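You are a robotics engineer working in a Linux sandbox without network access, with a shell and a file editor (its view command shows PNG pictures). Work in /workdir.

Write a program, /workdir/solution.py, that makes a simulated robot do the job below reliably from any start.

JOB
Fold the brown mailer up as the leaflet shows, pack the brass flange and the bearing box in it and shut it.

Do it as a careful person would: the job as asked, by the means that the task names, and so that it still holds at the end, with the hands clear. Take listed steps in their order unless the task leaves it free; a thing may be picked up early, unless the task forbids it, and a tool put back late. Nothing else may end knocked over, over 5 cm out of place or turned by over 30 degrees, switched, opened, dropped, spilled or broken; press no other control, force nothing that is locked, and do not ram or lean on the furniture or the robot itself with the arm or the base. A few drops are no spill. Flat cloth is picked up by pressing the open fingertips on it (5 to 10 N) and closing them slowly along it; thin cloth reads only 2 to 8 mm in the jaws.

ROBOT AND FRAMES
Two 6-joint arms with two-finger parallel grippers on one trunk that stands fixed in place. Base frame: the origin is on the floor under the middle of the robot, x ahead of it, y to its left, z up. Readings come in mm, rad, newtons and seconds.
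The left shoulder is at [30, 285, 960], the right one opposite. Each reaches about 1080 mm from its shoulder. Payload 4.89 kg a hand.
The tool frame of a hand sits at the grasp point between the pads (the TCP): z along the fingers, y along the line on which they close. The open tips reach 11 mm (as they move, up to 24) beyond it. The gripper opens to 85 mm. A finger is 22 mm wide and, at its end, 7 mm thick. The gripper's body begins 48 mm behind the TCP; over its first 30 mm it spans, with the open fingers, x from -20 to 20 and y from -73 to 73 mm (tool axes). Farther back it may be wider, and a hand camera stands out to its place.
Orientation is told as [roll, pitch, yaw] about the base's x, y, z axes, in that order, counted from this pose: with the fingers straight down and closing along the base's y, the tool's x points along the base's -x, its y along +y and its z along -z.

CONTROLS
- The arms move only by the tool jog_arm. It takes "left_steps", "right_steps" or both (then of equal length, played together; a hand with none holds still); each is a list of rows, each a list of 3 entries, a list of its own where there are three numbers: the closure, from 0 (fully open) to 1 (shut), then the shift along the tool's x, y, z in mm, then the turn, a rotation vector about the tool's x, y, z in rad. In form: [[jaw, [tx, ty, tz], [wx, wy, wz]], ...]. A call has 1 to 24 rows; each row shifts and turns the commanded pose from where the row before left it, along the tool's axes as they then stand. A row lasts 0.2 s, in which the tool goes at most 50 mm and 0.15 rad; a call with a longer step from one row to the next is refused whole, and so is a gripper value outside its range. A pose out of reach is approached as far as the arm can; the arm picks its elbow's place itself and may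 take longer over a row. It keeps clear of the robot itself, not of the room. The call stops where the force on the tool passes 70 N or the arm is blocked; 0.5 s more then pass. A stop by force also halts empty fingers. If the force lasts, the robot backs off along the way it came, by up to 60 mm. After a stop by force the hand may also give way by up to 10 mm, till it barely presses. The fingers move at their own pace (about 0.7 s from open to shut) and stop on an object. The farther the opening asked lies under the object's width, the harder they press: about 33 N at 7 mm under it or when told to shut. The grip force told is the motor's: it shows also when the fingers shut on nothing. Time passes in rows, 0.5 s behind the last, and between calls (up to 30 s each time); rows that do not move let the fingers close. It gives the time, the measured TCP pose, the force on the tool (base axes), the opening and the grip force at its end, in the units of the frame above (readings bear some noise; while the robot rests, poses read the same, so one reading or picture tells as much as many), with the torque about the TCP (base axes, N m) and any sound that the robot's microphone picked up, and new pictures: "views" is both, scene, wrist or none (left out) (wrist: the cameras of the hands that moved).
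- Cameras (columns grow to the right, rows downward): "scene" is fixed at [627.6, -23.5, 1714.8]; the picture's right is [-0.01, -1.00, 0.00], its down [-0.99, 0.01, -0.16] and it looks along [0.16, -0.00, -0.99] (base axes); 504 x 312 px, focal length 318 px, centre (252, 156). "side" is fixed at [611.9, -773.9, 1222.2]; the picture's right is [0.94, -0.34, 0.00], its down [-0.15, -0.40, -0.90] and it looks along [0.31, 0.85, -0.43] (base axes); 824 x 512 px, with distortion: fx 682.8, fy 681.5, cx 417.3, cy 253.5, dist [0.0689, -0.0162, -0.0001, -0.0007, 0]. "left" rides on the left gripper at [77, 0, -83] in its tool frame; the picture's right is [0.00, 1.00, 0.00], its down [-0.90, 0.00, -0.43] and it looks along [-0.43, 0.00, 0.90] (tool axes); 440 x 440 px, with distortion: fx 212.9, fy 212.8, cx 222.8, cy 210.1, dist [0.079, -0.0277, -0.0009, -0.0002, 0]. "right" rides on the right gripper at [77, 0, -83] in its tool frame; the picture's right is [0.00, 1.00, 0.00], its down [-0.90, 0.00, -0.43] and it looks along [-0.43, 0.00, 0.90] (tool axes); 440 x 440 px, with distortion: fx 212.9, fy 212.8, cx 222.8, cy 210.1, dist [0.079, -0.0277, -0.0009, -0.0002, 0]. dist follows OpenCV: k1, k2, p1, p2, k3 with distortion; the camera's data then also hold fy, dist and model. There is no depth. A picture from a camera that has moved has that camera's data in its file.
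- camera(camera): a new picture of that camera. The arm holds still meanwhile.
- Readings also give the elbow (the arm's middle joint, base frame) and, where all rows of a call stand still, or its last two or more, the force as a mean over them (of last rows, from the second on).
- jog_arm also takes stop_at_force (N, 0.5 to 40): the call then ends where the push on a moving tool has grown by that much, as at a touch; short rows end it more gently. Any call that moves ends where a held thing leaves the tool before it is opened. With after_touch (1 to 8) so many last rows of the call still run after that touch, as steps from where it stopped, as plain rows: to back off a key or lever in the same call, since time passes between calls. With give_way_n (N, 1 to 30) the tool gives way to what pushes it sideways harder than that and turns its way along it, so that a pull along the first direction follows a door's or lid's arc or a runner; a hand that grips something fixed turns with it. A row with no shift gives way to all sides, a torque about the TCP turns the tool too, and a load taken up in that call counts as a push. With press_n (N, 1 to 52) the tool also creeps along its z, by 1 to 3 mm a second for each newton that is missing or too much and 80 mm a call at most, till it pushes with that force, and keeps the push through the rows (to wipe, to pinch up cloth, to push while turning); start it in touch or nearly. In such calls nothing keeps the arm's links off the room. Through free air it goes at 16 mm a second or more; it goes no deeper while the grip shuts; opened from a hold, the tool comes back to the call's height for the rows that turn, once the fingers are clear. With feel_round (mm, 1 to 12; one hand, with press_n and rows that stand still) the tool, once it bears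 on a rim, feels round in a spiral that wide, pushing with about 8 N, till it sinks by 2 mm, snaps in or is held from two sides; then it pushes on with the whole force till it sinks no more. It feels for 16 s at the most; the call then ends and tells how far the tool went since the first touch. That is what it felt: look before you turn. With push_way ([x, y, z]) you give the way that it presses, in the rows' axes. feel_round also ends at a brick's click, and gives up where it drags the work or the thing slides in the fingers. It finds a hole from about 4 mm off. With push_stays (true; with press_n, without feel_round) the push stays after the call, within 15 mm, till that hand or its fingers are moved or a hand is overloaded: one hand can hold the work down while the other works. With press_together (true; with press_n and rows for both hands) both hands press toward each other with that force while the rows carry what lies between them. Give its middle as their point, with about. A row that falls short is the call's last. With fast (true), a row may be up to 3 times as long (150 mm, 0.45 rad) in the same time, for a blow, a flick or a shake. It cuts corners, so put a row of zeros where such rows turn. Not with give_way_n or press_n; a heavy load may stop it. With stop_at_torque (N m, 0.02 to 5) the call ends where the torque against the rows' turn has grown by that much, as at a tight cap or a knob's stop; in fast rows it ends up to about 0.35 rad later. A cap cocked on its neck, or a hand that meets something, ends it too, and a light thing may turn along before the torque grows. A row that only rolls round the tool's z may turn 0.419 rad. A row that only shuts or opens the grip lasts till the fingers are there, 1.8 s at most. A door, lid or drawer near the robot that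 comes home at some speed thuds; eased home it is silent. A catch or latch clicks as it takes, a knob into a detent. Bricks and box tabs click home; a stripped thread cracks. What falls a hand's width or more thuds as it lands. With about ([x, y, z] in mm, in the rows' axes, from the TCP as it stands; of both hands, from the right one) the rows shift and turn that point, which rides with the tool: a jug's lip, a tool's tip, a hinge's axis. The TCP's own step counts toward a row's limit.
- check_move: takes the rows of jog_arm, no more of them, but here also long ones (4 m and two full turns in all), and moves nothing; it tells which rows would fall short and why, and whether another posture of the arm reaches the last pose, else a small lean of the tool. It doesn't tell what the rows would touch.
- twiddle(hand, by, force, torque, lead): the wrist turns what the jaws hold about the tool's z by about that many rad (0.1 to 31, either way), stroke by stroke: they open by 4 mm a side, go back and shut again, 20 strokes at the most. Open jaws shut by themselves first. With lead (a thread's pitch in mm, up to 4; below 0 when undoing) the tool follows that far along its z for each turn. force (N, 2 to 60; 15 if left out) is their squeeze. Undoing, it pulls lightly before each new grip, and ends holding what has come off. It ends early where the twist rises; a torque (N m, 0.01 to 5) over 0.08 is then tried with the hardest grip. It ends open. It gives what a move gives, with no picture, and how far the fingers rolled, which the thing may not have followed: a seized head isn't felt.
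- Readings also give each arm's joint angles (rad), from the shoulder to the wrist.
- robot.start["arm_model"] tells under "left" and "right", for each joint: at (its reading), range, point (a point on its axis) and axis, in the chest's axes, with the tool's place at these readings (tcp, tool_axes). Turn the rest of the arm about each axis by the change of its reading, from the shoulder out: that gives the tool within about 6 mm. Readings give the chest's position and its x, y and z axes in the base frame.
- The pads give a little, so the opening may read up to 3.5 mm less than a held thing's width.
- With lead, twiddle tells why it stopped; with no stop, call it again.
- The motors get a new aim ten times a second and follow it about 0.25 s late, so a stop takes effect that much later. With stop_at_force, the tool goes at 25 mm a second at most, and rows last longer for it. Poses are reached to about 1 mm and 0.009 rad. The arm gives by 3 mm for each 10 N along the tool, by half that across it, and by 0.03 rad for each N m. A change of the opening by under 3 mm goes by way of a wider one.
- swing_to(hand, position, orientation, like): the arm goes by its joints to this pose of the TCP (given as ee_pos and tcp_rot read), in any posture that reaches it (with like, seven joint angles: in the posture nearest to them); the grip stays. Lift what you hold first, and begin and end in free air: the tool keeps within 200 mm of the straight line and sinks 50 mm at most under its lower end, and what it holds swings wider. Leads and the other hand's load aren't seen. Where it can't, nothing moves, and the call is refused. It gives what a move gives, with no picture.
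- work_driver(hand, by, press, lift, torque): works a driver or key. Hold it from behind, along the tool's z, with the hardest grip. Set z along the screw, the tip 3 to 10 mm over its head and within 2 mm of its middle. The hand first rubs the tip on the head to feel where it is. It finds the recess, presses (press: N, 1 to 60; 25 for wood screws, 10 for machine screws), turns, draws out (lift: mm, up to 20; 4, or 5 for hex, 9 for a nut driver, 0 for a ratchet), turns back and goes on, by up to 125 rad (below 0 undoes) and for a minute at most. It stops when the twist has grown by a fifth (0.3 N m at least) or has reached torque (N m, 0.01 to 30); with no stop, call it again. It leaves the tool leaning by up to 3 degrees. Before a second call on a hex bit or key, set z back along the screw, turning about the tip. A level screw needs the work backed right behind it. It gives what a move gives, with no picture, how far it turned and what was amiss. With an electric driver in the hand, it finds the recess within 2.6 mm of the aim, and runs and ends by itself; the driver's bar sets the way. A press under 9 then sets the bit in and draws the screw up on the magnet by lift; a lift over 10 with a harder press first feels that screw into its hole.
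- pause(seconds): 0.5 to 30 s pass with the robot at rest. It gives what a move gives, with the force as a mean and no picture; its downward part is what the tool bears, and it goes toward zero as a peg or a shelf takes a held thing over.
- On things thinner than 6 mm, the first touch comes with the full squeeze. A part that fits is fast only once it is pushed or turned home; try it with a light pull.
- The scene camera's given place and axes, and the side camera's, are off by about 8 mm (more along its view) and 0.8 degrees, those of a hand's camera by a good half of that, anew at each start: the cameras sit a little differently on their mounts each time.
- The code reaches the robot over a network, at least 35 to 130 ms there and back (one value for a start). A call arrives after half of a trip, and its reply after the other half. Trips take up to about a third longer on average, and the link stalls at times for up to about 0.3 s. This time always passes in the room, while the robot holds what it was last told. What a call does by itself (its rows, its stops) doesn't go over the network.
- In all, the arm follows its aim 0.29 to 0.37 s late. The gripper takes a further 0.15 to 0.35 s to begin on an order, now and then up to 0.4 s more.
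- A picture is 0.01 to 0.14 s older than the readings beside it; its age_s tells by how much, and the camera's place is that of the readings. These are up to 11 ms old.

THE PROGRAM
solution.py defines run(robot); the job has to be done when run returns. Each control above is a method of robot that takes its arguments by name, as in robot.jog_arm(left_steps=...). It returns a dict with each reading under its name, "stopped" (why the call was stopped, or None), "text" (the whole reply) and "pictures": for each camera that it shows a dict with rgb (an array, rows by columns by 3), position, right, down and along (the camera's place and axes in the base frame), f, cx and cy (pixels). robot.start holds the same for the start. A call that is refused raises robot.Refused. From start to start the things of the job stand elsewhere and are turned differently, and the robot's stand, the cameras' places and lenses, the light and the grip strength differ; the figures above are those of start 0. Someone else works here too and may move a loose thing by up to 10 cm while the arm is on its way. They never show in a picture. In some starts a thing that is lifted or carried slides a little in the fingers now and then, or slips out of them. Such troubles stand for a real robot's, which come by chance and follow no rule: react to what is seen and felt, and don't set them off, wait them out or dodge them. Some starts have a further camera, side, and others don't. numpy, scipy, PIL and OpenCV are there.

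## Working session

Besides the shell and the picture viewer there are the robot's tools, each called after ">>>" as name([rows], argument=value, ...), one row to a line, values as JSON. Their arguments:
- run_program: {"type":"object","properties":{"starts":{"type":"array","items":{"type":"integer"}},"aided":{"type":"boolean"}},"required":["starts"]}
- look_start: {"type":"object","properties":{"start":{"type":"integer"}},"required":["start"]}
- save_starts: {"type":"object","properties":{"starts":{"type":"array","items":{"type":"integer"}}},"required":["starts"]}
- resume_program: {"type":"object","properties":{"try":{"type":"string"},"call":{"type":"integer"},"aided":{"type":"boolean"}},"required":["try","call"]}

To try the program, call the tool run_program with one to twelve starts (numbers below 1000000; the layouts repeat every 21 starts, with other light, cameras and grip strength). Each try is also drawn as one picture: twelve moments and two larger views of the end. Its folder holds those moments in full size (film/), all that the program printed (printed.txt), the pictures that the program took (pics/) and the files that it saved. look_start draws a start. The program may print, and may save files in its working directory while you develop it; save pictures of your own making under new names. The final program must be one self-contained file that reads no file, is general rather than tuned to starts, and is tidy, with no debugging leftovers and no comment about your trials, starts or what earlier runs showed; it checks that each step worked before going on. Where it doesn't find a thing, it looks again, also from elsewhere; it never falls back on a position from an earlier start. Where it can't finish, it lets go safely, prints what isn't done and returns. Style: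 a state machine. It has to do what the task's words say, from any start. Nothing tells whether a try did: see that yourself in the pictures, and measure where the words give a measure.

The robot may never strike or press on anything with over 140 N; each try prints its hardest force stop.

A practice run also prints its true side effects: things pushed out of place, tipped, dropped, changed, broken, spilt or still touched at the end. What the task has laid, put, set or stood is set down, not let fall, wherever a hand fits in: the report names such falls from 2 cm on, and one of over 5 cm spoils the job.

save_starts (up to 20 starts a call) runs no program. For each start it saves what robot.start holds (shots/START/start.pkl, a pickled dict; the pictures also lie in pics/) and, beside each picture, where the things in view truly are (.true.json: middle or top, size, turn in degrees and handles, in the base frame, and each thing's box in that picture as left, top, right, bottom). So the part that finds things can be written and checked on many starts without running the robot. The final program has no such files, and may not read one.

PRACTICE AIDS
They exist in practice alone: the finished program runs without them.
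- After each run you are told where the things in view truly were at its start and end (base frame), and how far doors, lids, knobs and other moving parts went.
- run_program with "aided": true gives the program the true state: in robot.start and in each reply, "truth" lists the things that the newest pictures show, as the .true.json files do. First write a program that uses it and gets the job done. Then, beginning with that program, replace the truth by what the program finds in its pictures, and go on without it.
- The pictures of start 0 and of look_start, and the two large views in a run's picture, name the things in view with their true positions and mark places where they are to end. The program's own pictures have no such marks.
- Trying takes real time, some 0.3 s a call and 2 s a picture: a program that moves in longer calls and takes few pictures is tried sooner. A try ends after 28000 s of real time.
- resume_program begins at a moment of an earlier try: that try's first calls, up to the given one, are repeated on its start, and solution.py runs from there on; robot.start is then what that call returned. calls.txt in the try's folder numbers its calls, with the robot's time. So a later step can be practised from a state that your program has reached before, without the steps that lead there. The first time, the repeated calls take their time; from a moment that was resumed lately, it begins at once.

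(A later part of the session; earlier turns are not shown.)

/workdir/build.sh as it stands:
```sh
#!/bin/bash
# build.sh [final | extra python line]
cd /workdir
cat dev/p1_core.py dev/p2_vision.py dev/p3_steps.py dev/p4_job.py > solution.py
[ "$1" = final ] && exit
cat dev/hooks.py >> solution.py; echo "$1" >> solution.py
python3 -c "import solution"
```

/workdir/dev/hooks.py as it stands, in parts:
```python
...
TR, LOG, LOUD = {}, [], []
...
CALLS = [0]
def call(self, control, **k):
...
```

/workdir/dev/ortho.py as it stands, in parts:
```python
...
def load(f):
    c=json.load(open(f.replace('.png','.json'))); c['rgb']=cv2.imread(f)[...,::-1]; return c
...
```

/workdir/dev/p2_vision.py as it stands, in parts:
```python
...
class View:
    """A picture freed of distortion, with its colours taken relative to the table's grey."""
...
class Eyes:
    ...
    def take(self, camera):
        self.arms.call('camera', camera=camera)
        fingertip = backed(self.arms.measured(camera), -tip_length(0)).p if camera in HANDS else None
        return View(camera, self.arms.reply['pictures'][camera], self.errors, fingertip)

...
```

```bash
cd /workdir && cat dev/p4_job.py dev/hooks.py
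```

```text
# ---------------------------------------------------------------- the job

BACK, FRONT = ('wall', 1), ('wall', -1)
ENDS = (1, -1)
TRIES = {'clear_table': 7, 'drag': 14, 'pack': 12, 'ears': 5, 'sides': 5}      # 3 for the other states


def side_folds(end):
    return {(part, end): 90.0 for part in ('outer', 'top', 'inner')}


class Job:
    """The state machine. Each state is a method that does a step, checks it and returns the next state's name."""

    def __init__(self, robot):
        self.arms = Arms(robot)
        self.eyes = Eyes(self.arms)
        self.box, self.views = None, []      # the mailer as last seen, and the pictures that showed it
        self.edge = None                     # base x of the table's front edge
        self.work = None                     # where the flat blank is to lie
        self.load = None                     # the item in a hand
        self.done = set()

    def run(self):
        state, visits = 'survey', Counter()
        while state:
            visits[state] += 1
            if visits[state] > TRIES.get(state, 3):
                print(f'Not finished: gave up at "{state}"; this step and those after it are not done.')
                return
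            try:
                state = getattr(self, state)()
            except Trouble as trouble:
                print(f'{state}: {trouble}')
                if not self.draw_back():
                    print(f'Not finished: the hands could not be drawn back at "{state}".')
                    return
        print('The mailer is folded, packed and shut.')

    def draw_back(self):
        """Sets down what is held, lets go of the card and takes both hands out the way they point."""
        arms = self.arms
        self.views = []
        try:
            for hand in sorted(HANDS, key=lambda h: arms.force(h)[2]):
                arms.aim[hand] = arms.measured(hand)._replace(jaw=arms.aim[hand].jaw)
                if np.linalg.norm(arms.aim[hand].p - standby(hand).p) < 20:
                    continue
                if self.load and self.load.hand == hand and arms.gap(hand) > self.load.grip.shut + 4:
                    arms.go(hand, raised(arms.aim[hand], TABLE + 20 - arms.aim[hand].p[2]), step=5, stop_at_force=5)
                if arms.gap(hand) > 1:
                    arms.grip(hand, arms.gap(hand) + 12)
                arms.go(hand, backed(arms.aim[hand], 90 if arms.aim[hand].p[2] < 950 else 0), step=15)
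                arms.go(hand, raised(arms.aim[hand], max(0, 1000 - arms.aim[hand].p[2])), step=30)
                arms.stand_by(hand)
        except Trouble:
            return False
        self.load = None
        return True

    # ------------------------------------------------------------ looking

    def look(self, expected=None, free=()):
        """Finds the mailer, as expected or else as it was, and measures the folds in free."""
        expected = expected or self.box
        flat = expected.folds[BACK] < 20
        for attempt in range(2):
            self.views = self.eyes.from_both_sides(expected.point(*(MIDDLE if flat else (0, 0, 50))))
            fits = [self.fit(shape, free) for shape in (expected, self.box)]
            box, support = fits[0] if fits[0][1] > fits[1][1] - 0.03 else fits[1]
            if support > 0.6:
                self.box = box
                if not flat:
                    self.arms.move({h: [standby(h)] for h in HANDS})
                return box
            expected = search_mailer(self.eyes.overhead(), expected, (200, 250), range(-60, 61, 5))
        raise Trouble('the mailer is not to be seen as it should be')

    def fit(self, shape, free):
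        shape = search_mailer(self.views, shape, (130, 130), range(-32, 33, 4))
        shape, _ = fit_mailer(self.views, shape, reaches=(10, 6))
        for name in free:
            shape = likeliest(self.views, [shape] + [shape.changed({name: fold}) for fold in range(-20, 131, 10)])
        return fit_mailer(self.views, shape, free)

    def seen(self, *free):
        """The mailer as the last step's check showed it; it is looked at anew if that step went wrong."""
        return self.box if self.views else self.look(free=free)

    def locate(self, item):
        """Where an item lies on the table: from above, else through the hand cameras."""
        table = (self.edge + 220, 50), (250, 600)
        place = find_item(self.eyes.overhead(), item, *table)
        for y in (-250, 250, 0):
            if place is None:
                hand = 'right' if y < 0 else 'left'
                self.arms.swing(hand, look_pose(vec(self.edge + 170, y, TABLE), (0.4, 0, -1), distance=400))
                place = find_item([self.eyes.take(hand)], item, *table)
                self.arms.stand_by(hand)
        if place is None:
            raise Trouble(f'the {item.name} is not to be seen')
        return place

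    def take(self, item, place):
        """Has a close look at the item and picks it up."""
        hand = 'left' if place.origin[1] > self.box.origin[1] else 'right'
        pose = opened(look_pose(place.origin, (0.4, 0, -1), distance=190), GRIPS[item].open)
        self.arms.set_out(hand, raised(pose, 70))
        self.arms.go(hand, pose)
        place = find_item([self.eyes.take(hand)], item, place.origin[:2], (140, 140))
        if place is None:
            raise Trouble(f'the {item.name} is no longer there')
        self.load = Load(self.arms, hand, item, place)
        self.load.pick_up()
        return self.load

    # ------------------------------------------------------------ states

    def survey(self):
        """Finds the blank and the table's edge, and calibrates the cameras on the blank."""
        self.arms.move({h: [opened(raised(self.arms.aim[h], 20), 0)] for h in HANDS})
        self.arms.stand_by(*HANDS)
        views = self.eyes.overhead()
        box, support = fit_mailer(views, search_mailer(views, Mailer(800, 50, 0), (300, 450), range(0, 360, 5)))
        close = self.eyes.from_both_sides(box.point(*MIDDLE) if support > 0.5 else vec(800, 50, TABLE),
                                          ((-65, 300), (65, 300), (0, 350)))
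        box, _ = fit_mailer(close, search_mailer(close, box, (200, 200), range(0, 360, 5)))
        box, _ = fit_mailer(close, box, calibrate=True)
        self.box, support = fit_mailer(close + views, box, calibrate=True, reaches=(16, 12, 8, 5, 3, 3))
        if support < 0.7:
            raise Trouble('the flat blank is not to be seen')
        self.edge = find_table_edge(views, 620, 170)
        self.views = self.eyes.from_both_sides(vec(self.edge + 110, 30, TABLE))
        self.edge = find_table_edge(self.views, self.edge, 15)
        self.bare_views = views + close + self.views
        yaw = 0 if abs(self.box.yaw) <= 90 else 180
        self.work = Frame(self.edge + 32, np.clip(self.box.point(*MIDDLE)[1], -20, 40) - MIDDLE[1] * cos(yaw), yaw)
        return 'clear_table'

    def leeway(self, points):
        """How far these points are outside what the blank and the hands will sweep over."""
        first, last = self.box.point(*MIDDLE), self.work.point(*MIDDLE)
        turning = vec(self.edge + 105, last[1], TABLE)
        track = np.concatenate([np.linspace(first, turning, 6), [last, vec(self.edge + 12, 0, TABLE)]])
        return np.linalg.norm(np.asarray(points)[..., None, :2] - track[:, :2], axis=-1).min(-1) - BLANK_RADIUS - 50

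    def clear_table(self):
        """Sets an item aside if it lies where the blank will be turned."""
        for item in (FLANGE, BEARING_BOX):
            place = self.locate(item)
            if self.leeway(place.origin) > 0:
                continue
            plan = Plan((self.edge + 180, 50), (200, 600), 5, 0)
            room = cv2.distanceTransform(find_bare_table(self.bare_views, plan), cv2.DIST_L2, 5) * plan.cell
            hand = 'left' if place.origin[1] > self.box.origin[1] else 'right'
            lack = (np.maximum(0, 15 - self.leeway(plan.points)) + np.maximum(0, 70 - room)
                    + np.maximum(0, self.edge + 80 - plan.points[..., 0]))
            cost = 10 * lack + np.linalg.norm(plan.points - place.origin, axis=-1)
            cost[(room < 40) | ~in_reach(hand, plan.points + 60 * UP, -UP, 15)] = np.inf
            if not np.isfinite(cost.min()):
                raise Trouble(f'there is no room to set the {item.name} aside')
            spot = plan.points.reshape(-1, 3)[np.argmin(cost)]
            if np.linalg.norm(spot - place.origin) < 12:
                continue
            load = self.take(item, place)
            spot = Frame(*spot[:2], load.place.yaw)
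            load.carry(load.at(spot, 0, 0, CARRY))
            load.set_down(spot, 0, 0, 0)
            self.load, self.views = None, []
            self.arms.stand_by(load.hand)
            return 'clear_table'
        self.views = []
        return 'drag'

    def drag(self):
        box = self.seen()
        off = box.origin - self.work.origin
        if abs(wrap(box.yaw - self.work.yaw)) < 2.5 and abs(off[0]) < 5 and abs(off[1]) < 30:
            self.arms.stand_by(*HANDS)
            return 'back_wall'
        self.look(drag_blank(self.arms, box, self.work, self.edge))
        return 'drag'

    def back_wall(self):
        box = self.seen(BACK, 'lid')
        raise_wall(self.arms, box, 1)
        if self.look(box.changed({BACK: 85}), (BACK, 'lid')).folds[BACK] < 72:
            raise Trouble('the back wall does not stand')
        return 'front_wall'

    def front_wall(self):
        box = self.seen(FRONT)
        raise_wall(self.arms, box, -1)
        if self.look(box.changed({FRONT: 85}), (FRONT, BACK)).folds[FRONT] < 72:
            raise Trouble('the front wall does not stand')
        return 'turn_round'

    def bring_to(self, x, y):
        """Brings the mailer to this place, with its front wall toward the robot. Returns True once it is there."""
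        box = self.seen()
        if np.linalg.norm((box.origin[:2] - (x, y)) / (6, 20)) < 1 and abs(box.yaw + 90) < 3:
            return True
        move_mailer(self.arms, box, Frame(x, y, -90))
        self.look(Mailer(x, y, -90, box.folds), (BACK,))
        return False

    def turn_round(self):
        return 'ears' if self.bring_to(self.edge + 12, 0) else 'turn_round'

    def ears(self):
        end = next(end for end in ENDS if ('ears', end) not in self.done)
        box = self.seen()
        fold_ears(self.arms, box, end)
        self.look(box.changed({('ear', wall, end): 80 for wall in (-1, 1)}), (BACK,))
        self.done.add(('ears', end))
        return 'sides' if end == ENDS[-1] else 'ears'

    def sides(self):
        end = next(end for end in ENDS if ('side', end) not in self.done)
        box, clicks = self.seen(), self.arms.clicks
        fold_side(self.arms, box, end, true_up=end == ENDS[0])
        box = self.look(box.changed(side_folds(end) | {BACK: 86, FRONT: 87}), (BACK, ('outer', end)))
        if self.arms.clicks == clicks or box.folds['outer', end] < 80:
            print('the side wall has not clicked home')
            return None
        self.done.add(('side', end))
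        return 'move_in' if end == ENDS[-1] else 'sides'

    def move_in(self):
        return 'pack' if self.bring_to(self.edge + 64, -45) else 'move_in'

    def pack(self):
        """The bearing box is set down near the middle and pushed to the left; the flange goes beside it."""
        box = self.seen()
        for item, drop_x, goal_x in (BEARING_BOX, -10, -35), (FLANGE, 27, 27):
            place = find_item(self.views, item, box.origin[:2], (60, 85), CARD)
            if place is None:
                self.put_in(item, drop_x)
            elif abs(box.local(place.origin)[0] - goal_x) > 7:
                push_along(self.arms, 'left', box, item, box.local(place.origin), goal_x)
            else:
                continue
            self.look(free=(BACK, 'lid'))
            return 'pack'
        return 'wings'

    def put_in(self, item, x):
        """Carries the item low over the table, round the lid's wing, and lifts it only over the side wall."""
        box = self.box
        load = self.take(item, self.locate(item))
        at_x, at_y, _ = box.local(load.place.origin)
        end, y = -SIDE[load.hand], 4 if item is BEARING_BOX else 1
        if at_y > 0:
            wide = end * max(end * at_x, 215)
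            load.carry(load.at(box, wide, at_y, CARRY), load.at(box, end * 215, -8, CARRY))
        load.carry(load.at(box, end * 175, -8, CARRY), load.at(box, end * 150, -8, 86), load.at(box, x, -8, 86),
                   load.at(box, x, y, 60))
        load.set_down(box, x, y, CARD)
        self.load = None
        leave_box(self.arms, load.hand, box)

    def wings(self):
        names = [('wing', end) for end in ENDS]
        box = self.seen(BACK, 'lid', *names)
        fold_wings(self.arms, box)
        box = self.look(box.changed(dict.fromkeys(names, 95)), (BACK, 'lid', *names))
        if min(box.folds[name] for name in names) < 75:
            raise Trouble('a wing does not stay folded')
        return 'lid'

    def lid(self):
        box = self.seen(BACK, 'lid', 'tuck')
        way = brace_back_wall(self.arms, box)
        crease_lid(self.arms, box)
        shut_lid(self.arms, box)
        self.arms.go('left', *way[::-1], step=20)
        self.arms.stand_by('left')
        box = self.look(box.changed({BACK: 90, 'lid': 90, 'tuck': 90}), ('lid', 'tuck'))
        if box.folds['lid'] < 80:
            raise Trouble('the lid does not stay shut')
        return None


def run(robot):
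    Job(robot).run()


# ---- dev only
import pickle, traceback
np.set_printoptions(suppress=True, precision=1, linewidth=200)
TR, LOG, LOUD = {}, [], []
def note(*a):
    LOG.append(' '.join(str(x) for x in a))
def _short(n):
    if isinstance(n, str): return n
    return n[0] + ''.join('+' if k > 0 else '-' for k in n[1:])
def _tname(n):
    if isinstance(n, str): return {'tuck': 'tuck flap'}.get(n, n)
    side = 'right' if n[-1] > 0 else 'left'
    if n[0] == 'wall': return 'back wall' if n[1] > 0 else 'front wall'
    if n[0] == 'ear': return f"{side} {'back' if n[1] > 0 else 'front'} ear"
    return side + {'wing': ' lid wing', 'outer': ' outer wall', 'top': ' wall top', 'inner': ' inner wall'}[n[0]]
_call = Arms.call
CALLS = [0]
def call(self, control, **k):
    why = _call(self, control, **k); CALLS[0] += 1
    for t in self.reply.get('truth', []) if control == 'camera' else []:
        TR[t['name'].replace('brown mailer', '').strip()] = t
    if why and 'as was asked' not in why: note('   STOP', CALLS[0], why[:90])
    for l in self.reply['text'].splitlines():
        if 'heard' in l or 'short' in l: note('   ', CALLS[0], l[:120])
    if control == 'pause': note('    pause', CALLS[0], *[self.force(h) for h in HANDS])
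    if control == 'jog_arm':
        for h in HANDS:
            if np.linalg.norm(self.force(h)) > 35: note('    FORCE', CALLS[0], h, self.force(h))
    return why
Arms.call = call
_look = Job.look
def look(self, expected=None, free=()):
    b = _look(self, expected, free)
    sup = fit_mailer(self.views, b, reaches=(3,))[1]
    o = f"  look c{CALLS[0]} t={self.arms.reply['clock']:.0f} {b.origin[:2] - (self.edge, 0)} {b.yaw:.1f} q={sup:.2f}"
    if '' in TR: o += f" err={b.origin[:2] - TR['']['centre'][:2]} {wrap(b.yaw - TR['']['yaw']):.1f}"
    o += ' ' + ' '.join(f"{_short(n)}={b.folds[n]:.0f}" + (f"/{TR[_tname(n)]['now']:.0f}" if _tname(n) in TR else '') for n in free)
    o += ' | ' + ' '.join(f"{_short(n)}={TR[_tname(n)]['now']:.0f}" for n in PANELS if n not in free and _tname(n) in TR and abs(TR[_tname(n)]['now'] - b.folds[n]) > 4)
    note(o)
    return b
Job.look = look
_find = find_item
def find_item(views, item, *a):
    p = _find(views, item, *a)
    note('  item', item.name[:7], views[0].name, None if p is None else p.origin[:2],
         f"err={p.origin[:2] - TR[item.name]['centre'][:2]} {wrap(p.yaw - TR[item.name]['yaw'], 90):.0f}" if p is not None and item.name in TR else '')
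    return p
STOP_AT = None
def _wrap(name):
    f = getattr(Job, name)
    def g(self):
        if name == STOP_AT: return None
        note(name, f'c{CALLS[0]}')
        pickle.dump(dict(state=name, box=self.box and (*self.box.origin[:2], self.box.yaw, self.box.folds), edge=self.edge, errors=self.eyes.errors, done=self.done,
                         work=self.work and (*self.work.origin[:2], self.work.yaw)), open(f'state_{CALLS[0]}.pkl', 'wb'))
        try: r = f(self)
        except Trouble as t:
            note('  TROUBLE', CALLS[0], t); raise
        if name == 'survey':
            note('  edge', self.edge, 'err', self.box.origin[:2] - TR['']['centre'][:2] if '' in TR else '', *self.eyes.errors.values())
        return r
    setattr(Job, name, g)
for _n in 'survey clear_table drag back_wall front_wall turn_round ears sides move_in pack wings lid'.split(): _wrap(_n)
def run(robot):
    try: Job(robot).run()
    except Exception:
        note(traceback.format_exc()); print(traceback.format_exc()[-600:])
    open('log.txt', 'w').write('\n'.join(LOG) + '\n')
```

```bash
cd /workdir && python3 - <<'E'
import re
p='dev/p2_vision.py'; s=open(p).read()
s=s.replace("""        self.arms.call('camera', camera=camera)
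        fingertip""","""        picture = self.arms.robot.camera(camera=camera)['pictures'][camera]
        fingertip""")
s=s.replace("return View(camera, self.arms.reply['pictures'][camera], self.errors, fingertip)","return View(camera, picture, self.errors, fingertip)")
open(p,'w').write(s)
p='dev/hooks.py'; s=open(p).read()
s=s.replace("""    for t in self.reply.get('truth', []) if control == 'camera' else []:
        TR[t['name'].replace('brown mailer', '').strip()] = t
""","")
s=s.replace("""def run(robot):
""","""class _Robot:
    def __init__(self, r): self.r = r
    def __getattr__(self, k): return getattr(self.r, k)
    def camera(self, **k):
        reply = self.r.camera(**k); CALLS[0] += 1
        for t in reply.get('truth', []):
            TR[t['name'].replace('brown mailer', '').strip()] = t
        return reply
def run(robot):
    robot = _Robot(robot)
""")
open(p,'w').write(s)
p='dev/p4_job.py'; s=open(p).read()
s=s.replace("""        self.edge = None  ""","""        self.bare_views = []                 # pictures of the table before anything was moved
        self.edge = None  """,1)
open(p,'w').write(s)
E
./build.sh "STOP_AT='back_wall'"; ls runs | tail -5; cat runs/037_start8/calls.txt | tail -5
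```

```text
035_start8
036_start8
037_start15
037_start8
037_start9
2 3.1 s swing_to
3 4.6 s swing_to
4 6.3 s swing_to
5 8.1 s swing_to
6 8.2 s camera
```

>>> run_program(starts=[8,9,15], aided=true)

```text
start 8: the program ran to its end; ended at 127 s after 87 calls; force stops 0; side effects: none; picture: runs/038_start8/film.png
truly, at the start (base frame, mm): brown mailer middle [761.0, -11.0, 741.0], turned -74.0 degrees; brass flange middle [670.0, -281.0, 748.0], turned 34.0 degrees; brown mailer inside top [765.0, -9.0, 743.0], turned -74.0 degrees; bearing box middle [901.0, 258.0, 749.0], turned 98.0 degrees; brown mailer left inner wall middle [710.0, 165.0, 741.0], turned to 0.0 degrees (shut 90.0, open 0.0); brown mailer left wall top middle [719.0, 134.0, 741.0], turned to 0.0 degrees (shut 90.0, open 0.0); brown mailer left outer wall middle [728.0, 103.0, 741.0], turned to -0.0 degrees (shut 90.0, open 0.0); brown mailer left front ear middle [652.0, 70.0, 741.0], turned to -0.0 degrees (shut 90.0, open 0.0); brown mailer left back ear middle [810.0, 117.0, 741.0], turned to 0.0 degrees (shut 90.0, open 0.0); brown mailer front wall middle [682.0, -34.0, 741.0], turned to 0.0 degrees (shut 90.0, open 0.0); brown mailer left lid wing middle [893.0, 131.0, 741.0], turned to 0.0 degrees (shut 90.0, open 0.0); brown mailer right front ear middle [713.0, -138.0, 741.0], turned to -0.0 degrees (shut 90.0, open 0.0); brown mailer back wall middle [842.0, 13.0, 741.0], turned to -0.0 degrees (shut 90.0, open 0.0); brown mailer right inner wall middle [813.0, -186.0, 741.0], turned to 0.0 degrees (shut 90.0, open 0.0); brown mailer right wall top middle [804.0, -155.0, 741.0], turned to 0.0 degrees (shut 90.0, open 0.0); brown mailer right outer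 wall middle [795.0, -124.0, 741.0], turned to -0.0 degrees (shut 90.0, open 0.0)
truly, at the end (base frame, mm): brown mailer middle [612.0, -47.0, 741.0], turned 0.0 degrees; brass flange middle [670.0, -281.0, 748.0], turned 34.0 degrees; brown mailer inside top [612.0, -43.0, 743.0], turned 0.0 degrees; bearing box middle [885.0, 364.0, 749.0], turned 98.0 degrees; brown mailer tuck flap middle [612.0, 196.0, 741.0], turned to -0.0 degrees (shut 90.0, open 0.0); brown mailer left front ear middle [503.0, -129.0, 742.0], turned to 0.5 degrees (shut 90.0, open 0.0); brown mailer left lid wing middle [513.0, 119.0, 742.0], turned to 0.1 degrees (shut 90.0, open 0.0); brown mailer front wall middle [612.0, -130.0, 741.0], turned to 0.0 degrees (shut 90.0, open 0.0); brown mailer lid middle [612.0, 118.0, 741.0], turned to 0.0 degrees (shut 90.0, open 0.0); brown mailer right front ear middle [720.0, -129.0, 742.0], turned to 0.0 degrees (shut 90.0, open 0.0); brown mailer right lid wing middle [710.0, 119.0, 742.0], turned to 0.5 degrees (shut 90.0, open 0.0); brown mailer left outer wall middle [494.0, -47.0, 741.0], turned to -0.4 degrees (shut 90.0, open 0.0); brown mailer left wall top middle [461.0, -47.0, 741.0], turned to -0.1 degrees (shut 90.0, open 0.0); brown mailer left back ear middle [503.0, 35.0, 742.0], turned to 0.4 degrees (shut 90.0, open 0.0); brown mailer left inner wall middle [429.0, -47.0, 741.0], turned to -0.0 degrees (shut 90.0, open 0.0); brown mailer back wall middle [612.0, 37.0, 741.0], turned to -0.0 degrees (shut 90.0, open 0.0)
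truly, parts that move: brown mailer left inner wall turns from 90 (shut) to 0 (open) degrees: 0 at the start, 0 to 0 on the way, -0 at the end; brown mailer left wall top turns from 90 (shut) to 0 (open) degrees: 0 at the start, -0.1 to 0 on the way, -0.1 at the end; brown mailer left outer wall turns from 90 (shut) to 0 (open) degrees: -0 at the start, -0.4 to -0 on the way, -0.4 at the end; brown mailer left front ear turns from 90 (shut) to 0 (open) degrees: -0 at the start, -0 to 0.5 on the way, 0.5 at the end; brown mailer left back ear turns from 90 (shut) to 0 (open) degrees: 0 at the start, 0 to 0.4 on the way, 0.4 at the end; brown mailer front wall turns from 90 (shut) to 0 (open) degrees: 0 at the start, 0 to 0.1 on the way, 0 at the end; brown mailer left lid wing turns from 90 (shut) to 0 (open) degrees: 0 at the start, -0.1 to 0.1 on the way, 0.1 at the end; brown mailer right front ear turns from 90 (shut) to 0 (open) degrees: -0 at the start, -0 to 0.1 on the way, 0 at the end
The mailer is folded, packed and shut.

start 9: the program ran to its end; ended at 139 s after 97 calls; force stops 0; side effects: none; picture: runs/038_start9/film.png
truly, at the start (base frame, mm): brown mailer middle [796.0, 144.0, 741.0], turned -83.0 degrees; brass flange middle [908.0, -208.0, 748.0], turned -27.0 degrees; brown mailer inside top [800.0, 144.0, 743.0], turned -83.0 degrees; bearing box middle [903.0, 314.0, 749.0], turned -121.0 degrees; brown mailer left inner wall middle [773.0, 325.0, 741.0], turned to 0.0 degrees (shut 90.0, open 0.0); brown mailer left wall top middle [777.0, 293.0, 741.0], turned to 0.0 degrees (shut 90.0, open 0.0); brown mailer left front ear middle [701.0, 241.0, 741.0], turned to -0.0 degrees (shut 90.0, open 0.0); brown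 mailer left outer wall middle [781.0, 261.0, 741.0], turned to -0.0 degrees (shut 90.0, open 0.0); brown mailer right inner wall middle [820.0, -38.0, 741.0], turned to 0.0 degrees (shut 90.0, open 0.0); brown mailer left back ear middle [864.0, 262.0, 741.0], turned to 0.0 degrees (shut 90.0, open 0.0); brown mailer right front ear middle [729.0, 25.0, 741.0], turned to -0.0 degrees (shut 90.0, open 0.0); brown mailer right wall top middle [816.0, -6.0, 741.0], turned to 0.0 degrees (shut 90.0, open 0.0); brown mailer front wall middle [714.0, 133.0, 741.0], turned to 0.0 degrees (shut 90.0, open 0.0); brown mailer right outer wall middle [812.0, 27.0, 741.0], turned to -0.0 degrees (shut 90.0, open 0.0); brown mailer left lid wing middle [948.0, 263.0, 741.0], turned to 0.0 degrees (shut 90.0, open 0.0); brown mailer back wall middle [879.0, 154.0, 741.0], turned to -0.0 degrees (shut 90.0, open 0.0)
truly, at the end (base frame, mm): brown mailer middle [716.0, -11.0, 742.0], turned 2.0 degrees; brass flange middle [834.0, -280.0, 748.0], turned -28.0 degrees; brown mailer inside top [716.0, -7.0, 743.0], turned 2.0 degrees; bearing box middle [948.0, 431.0, 749.0], turned -120.0 degrees; brown mailer left lid wing middle [611.0, 151.0, 742.0], turned to 0.2 degrees (shut 90.0, open 0.0); brown mailer tuck flap middle [707.0, 232.0, 741.0], turned to 0.0 degrees (shut 90.0, open 0.0); brown mailer left front ear middle [610.0, -97.0, 742.0], turned to 0.5 degrees (shut 90.0, open 0.0); brown mailer lid middle [710.0, 154.0, 742.0], turned to -0.0 degrees (shut 90.0, open 0.0); brown mailer left back ear middle [604.0, 67.0, 742.0], turned to 0.3 degrees (shut 90.0, open 0.0); brown mailer front wall middle [719.0, -94.0, 742.0], turned to -0.0 degrees (shut 90.0, open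 0.0); brown mailer left inner wall middle [533.0, -18.0, 741.0], turned to -0.0 degrees (shut 90.0, open 0.0); brown mailer left wall top middle [565.0, -17.0, 741.0], turned to -0.1 degrees (shut 90.0, open 0.0); brown mailer back wall middle [713.0, 72.0, 742.0], turned to 0.0 degrees (shut 90.0, open 0.0); brown mailer left outer wall middle [598.0, -16.0, 741.0], turned to -0.5 degrees (shut 90.0, open 0.0); brown mailer right lid wing middle [808.0, 158.0, 742.0], turned to 0.5 degrees (shut 90.0, open 0.0); brown mailer right front ear middle [828.0, -89.0, 742.0], turned to 0.3 degrees (shut 90.0, open 0.0)
truly, parts that move: brown mailer left inner wall turns from 90 (shut) to 0 (open) degrees: 0 at the start, 0 to 0 on the way, -0 at the end; brown mailer left wall top turns from 90 (shut) to 0 (open) degrees: 0 at the start, -0.1 to 0 on the way, -0.1 at the end; brown mailer left front ear turns from 90 (shut) to 0 (open) degrees: -0 at the start, -0 to 0.5 on the way, 0.5 at the end; brown mailer left outer wall turns from 90 (shut) to 0 (open) degrees: -0 at the start, -0.5 to -0 on the way, -0.5 at the end; brown mailer right inner wall turns from 90 (shut) to 0 (open) degrees: 0 at the start, 0 to 0.1 on the way, 0 at the end; brown mailer left back ear turns from 90 (shut) to 0 (open) degrees: 0 at the start, 0 to 0.3 on the way, 0.3 at the end; brown mailer right front ear turns from 90 (shut) to 0 (open) degrees: -0 at the start, -0 to 0.3 on the way, 0.3 at the end; brown mailer right wall top turns from 90 (shut) to 0 (open) degrees: 0 at the start, -0.1 to 0 on the way, -0.1 at the end
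The mailer is folded, packed and shut.

start 15: the program ran to its end; ended at 96 s after 71 calls; force stops 0; side effects: none; picture: runs/038_start15/film.png
truly, at the start (base frame, mm): brown mailer middle [822.0, -24.0, 741.0], turned 34.0 degrees; brass flange middle [965.0, -266.0, 748.0], turned -52.0 degrees; brown mailer inside top [820.0, -21.0, 743.0], turned 34.0 degrees; bearing box middle [941.0, 232.0, 749.0], turned 75.0 degrees; brown mailer left inner wall middle [669.0, -125.0, 741.0], turned to -0.0 degrees (shut 90.0, open 0.0); brown mailer left wall top middle [696.0, -108.0, 741.0], turned to -0.0 degrees (shut 90.0, open 0.0); brown mailer left front ear middle [777.0, -153.0, 741.0], turned to -0.0 degrees (shut 90.0, open 0.0); brown mailer left outer wall middle [724.0, -89.0, 741.0], turned to -0.0 degrees (shut 90.0, open 0.0); brown mailer left back ear middle [686.0, -16.0, 741.0], turned to 0.0 degrees (shut 90.0, open 0.0); brown mailer front wall middle [868.0, -93.0, 741.0], turned to 0.0 degrees (shut 90.0, open 0.0); brown mailer left lid wing middle [648.0, 60.0, 741.0], turned to 0.0 degrees (shut 90.0, open 0.0); brown mailer back wall middle [776.0, 46.0, 741.0], turned to -0.0 degrees (shut 90.0, open 0.0)
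truly, at the end (base frame, mm): brown mailer middle [713.0, -33.0, 742.0], turned 1.0 degrees; brass flange middle [965.0, -266.0, 748.0], turned -52.0 degrees; brown mailer inside top [713.0, -29.0, 743.0], turned 1.0 degrees; bearing box middle [938.0, 345.0, 749.0], turned 75.0 degrees; brown mailer left lid wing middle [612.0, 132.0, 742.0], turned to 0.3 degrees (shut 90.0, open 0.0); brown mailer tuck flap middle [709.0, 211.0, 741.0], turned to 0.0 degrees (shut 90.0, open 0.0); brown mailer left front ear middle [605.0, -117.0, 742.0], turned to 0.5 degrees (shut 90.0, open 0.0); brown mailer lid middle [710.0, 133.0, 742.0], turned to -0.0 degrees (shut 90.0, open 0.0); brown mailer front wall middle [714.0, -116.0, 742.0], turned to 0.0 degrees (shut 90.0, open 0.0); brown mailer left back ear middle [603.0, 48.0, 742.0], turned to 0.2 degrees (shut 90.0, open 0.0); brown mailer left inner wall middle [530.0, -35.0, 741.0], turned to -0.0 degrees (shut 90.0, open 0.0); brown mailer left wall top middle [562.0, -35.0, 741.0], turned to -0.1 degrees (shut 90.0, open 0.0); brown mailer left outer wall middle [595.0, -35.0, 741.0], turned to -0.6 degrees (shut 90.0, open 0.0); brown mailer back wall middle [711.0, 51.0, 742.0], turned to -0.0 degrees (shut 90.0, open 0.0); brown mailer right lid wing middle [809.0, 134.0, 742.0], turned to 0.4 degrees (shut 90.0, open 0.0); brown mailer right front ear middle [822.0, -114.0, 742.0], turned to 0.9 degrees (shut 90.0, open 0.0)
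truly, parts that move: brown mailer left inner wall turns from 90 (shut) to 0 (open) degrees: -0 at the start, -0 to -0 on the way, -0 at the end; brown mailer left wall top turns from 90 (shut) to 0 (open) degrees: -0 at the start, -0.1 to -0 on the way, -0.1 at the end; brown mailer left front ear turns from 90 (shut) to 0 (open) degrees: -0 at the start, -0.2 to 0.5 on the way, 0.5 at the end; brown mailer left outer wall turns from 90 (shut) to 0 (open) degrees: -0 at the start, -0.6 to -0 on the way, -0.6 at the end; brown mailer left back ear turns from 90 (shut) to 0 (open) degrees: 0 at the start, 0 to 0.2 on the way, 0.2 at the end; brown mailer front wall turns from 90 (shut) to 0 (open) degrees: 0 at the start, 0 to 0 on the way, 0 at the end; brown mailer left lid wing turns from 90 (shut) to 0 (open) degrees: 0 at the start, 0 to 0.3 on the way, 0.3 at the end; brown mailer back wall turns from 90 (shut) to 0 (open) degrees: -0 at the start, -0.1 to -0 on the way, -0 at the end
The mailer is folded, packed and shut.
```

```bash
cd /workdir && for s in 8 9 15; do echo == $s; cat runs/038_start$s/log.txt | cut -c1-230; done
```

```text
== 8
survey c0
  edge 579.0 err [0.  0.3] [ 0.9  4.1 -1.8 -0.3 -0.  -0. ] [ 0.9 -4.  -6.6 -0.3 -0.3  0.2] [-5.  -0.4 -7.1 -0.2  0.3  0.2]
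clear_table c22
  item brass f scene [ 671.  -282.1] err=[ 1.  -1.1] -2
  item bearing scene [902.6 259.9] err=[1.6 1.9] 0
  item bearing left [903.5 258.4] err=[2.5 0.4] -0
clear_table c43
  item brass f scene [ 671. -282.] err=[ 1. -1.] 11
  item bearing scene [886.3 365.5] err=[1.3 1.5] 0
drag c49
  look c53 t=72 [182.6 -10.7] -73.6 q=0.96 err=[0.6 0.3] 0.4  | 
  look c61 t=87 [132.7 -13.1] -34.5 q=0.97 err=[-0.3 -0.1] 0.5  | 
drag c61
  look c69 t=99 [116.8 -28.4] -7.2 q=0.95 err=[-0.2 -0.4] -0.2  | 
drag c69
  look c77 t=112 [ 23.6 -47.6] -0.7 q=0.95 err=[-0.4  0.4] 0.3  | 
drag c77
  look c85 t=123 [ 32.2 -47.4] 0.1 q=0.96 err=[-0.8 -0.4] 0.1  | 
drag c85
== 9
survey c0
  edge 680.0 err [ 1.1 -1. ] [ 3.9 -0.1 -1.9 -0.1  0.6 -0.6] [-0.6  0.4  2.3 -0.1 -0.4 -0.1] [-3.7  2.3 -3.4  0.   0.4 -0.3]
clear_table c22
  item brass f scene [ 910.2 -209.1] err=[ 2.2 -1.1] -2
  item brass f right [ 909.2 -207.6] err=[1.2 0.4] 27
clear_table c40
  item brass f scene [ 836.  -281.5] err=[ 2.  -1.5] -17
  item bearing scene [904.9 315.6] err=[1.9 1.6] 0
  item bearing left [905.9 315.1] err=[2.9 1.1] 1
clear_table c61
  item brass f scene [ 835.8 -281.3] err=[ 1.8 -1.3] -2
  item bearing scene [949.3 433.2] err=[1.3 2.2] 1
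drag c67
  look c71 t=100 [117.2 142.9] -82.5 q=0.97 err=[ 1.2 -1.1] 0.5  | 
  look c79 t=113 [83.  46.9] -39.2 q=0.95 err=[ 1.  -0.1] -0.2  | 
drag c79
  look c87 t=125 [103.6  -4.9] 3.2 q=0.95 err=[-0.4  0.1] 0.2  | 
drag c87
  look c95 t=136 [ 36.2 -11.7] 2.3 q=0.95 err=[ 0.2 -0.7] 0.3  | 
drag c95
== 15
survey c0
  edge 680.0 err [-0.1  0.4] [-0.9  2.5  7.9 -0.4 -0.1  1.1] [-0.9 -2.3 -3.4  0.   0.2 -0.1] [-1.6 -1.8 -0.  -0.1  0.3  0.4]
clear_table c22
  item brass f scene [ 970.3 -264.2] err=[5.3 1.8] 7
  item bearing scene [942.  235.7] err=[1.  3.7] 0
  item bearing left [943.9 234.9] err=[2.9 2.9] 0
clear_table c43
  item brass f scene [ 970.5 -265. ] err=[5.5 1. ] 7
  item bearing scene [937.2 348.8] err=[-0.8  3.8] 1
drag c49
  look c53 t=70 [142.4 -23.4] 33.9 q=0.92 err=[0.4 0.6] -0.1  | 
  look c61 t=82 [113.6 -43.4] 0.0 q=0.94 err=[-0.4  0.6] 0.0  | 
drag c61
  look c69 t=92 [ 32.8 -32.3] 1.1 q=0.95 err=[-0.2  0.7] 0.1  | 
drag c69
```

```bash
cd /workdir && cat dev/data.py | head -40; python3 - <<'E'
import json,glob
for s in range(20):
    f=glob.glob(f'shots/{s}/pics/*scene*.true.json')
    t=json.load(open(f[0]))
    t=t if isinstance(t,list) else t.get('things',t)
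    d={x['name']:x for x in t}
    print(s,[(n[:7],[round(v) for v in d[n]['centre'][:2]],round(d[n]['yaw'])) for n in ('brown mailer','brass flange','bearing box') if n in d])
E
./build.sh ""
```

```text
import pickle,json,glob
def shot(s):
    S=pickle.load(open(f'/workdir/shots/{s}/start.pkl','rb')); T={}
    for f in glob.glob(f'/workdir/shots/{s}/pics/*.true.json'):
        d=json.load(open(f)); d=d if isinstance(d,list) else d.get('things',d)
        for t in d: T[t['name']]=t
    return S,T
0 [('brown m', [730, -39], -104), ('brass f', [863, -244], -62), ('bearing', [905, 182], 33)]
1 [('brown m', [859, 125], 65), ('brass f', [821, -270], 134), ('bearing', [704, 364], 174)]
2 [('brown m', [798, 190], -136), ('brass f', [757, -156], -103), ('bearing', [715, 408], -126)]
3 [('brown m', [769, 23], -137), ('brass f', [695, -189], -120), ('bearing', [772, 443], 63)]
4 [('brown m', [765, 133], -66), ('brass f', [682, -108], 53), ('bearing', [802, 460], -98)]
5 [('brown m', [775, 68], -70), ('brass f', [688, -144], -18), ('bearing', [691, 465], 62)]
6 [('brown m', [795, 222], -78), ('brass f', [864, -78], -151), ('bearing', [879, 477], 123)]
7 [('brown m', [867, 5], 131), ('brass f', [806, -331], 110), ('bearing', [847, 369], 118)]
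8 [('brown m', [761, -11], -74), ('brass f', [670, -281], 34), ('bearing', [901, 258], 98)]
9 [('brown m', [796, 144], -83), ('brass f', [908, -208], -27), ('bearing', [903, 314], -121)]
10 [('brown m', [794, 44], -180), ('brass f', [700, -276], 26), ('bearing', [904, 351], -171)]
11 [('brown m', [842, 162], 132), ('brass f', [772, -263], -179), ('bearing', [766, 397], 29)]
12 [('brown m', [804, 152], -143), ('brass f', [694, -120], 162), ('bearing', [745, 466], -107)]
13 [('brown m', [687, 61], -86), ('brass f', [866, -220], 64), ('bearing', [841, 238], -12)]
14 [('brown m', [733, -41], -78), ('brass f', [691, -246], 73), ('bearing', [713, 321], 34)]
15 [('brown m', [822, -24], 34), ('brass f', [965, -266], -52), ('bearing', [941, 232], 75)]
16 [('brown m', [803, 0], 154), ('brass f', [641, -332], 114), ('bearing', [647, 249], -79)]
17 [('brown m', [802, -155], 8), ('brass f', [779, -345], 138), ('bearing', [720, 196], 92)]
18 [('brown m', [834, -82], 50), ('brass f', [858, -298], -90), ('bearing', [862, 355], -136)]
19 [('brown m', [784, 19], -25), ('brass f', [764, -259], 171), ('bearing', [730, 310], 135)]
```

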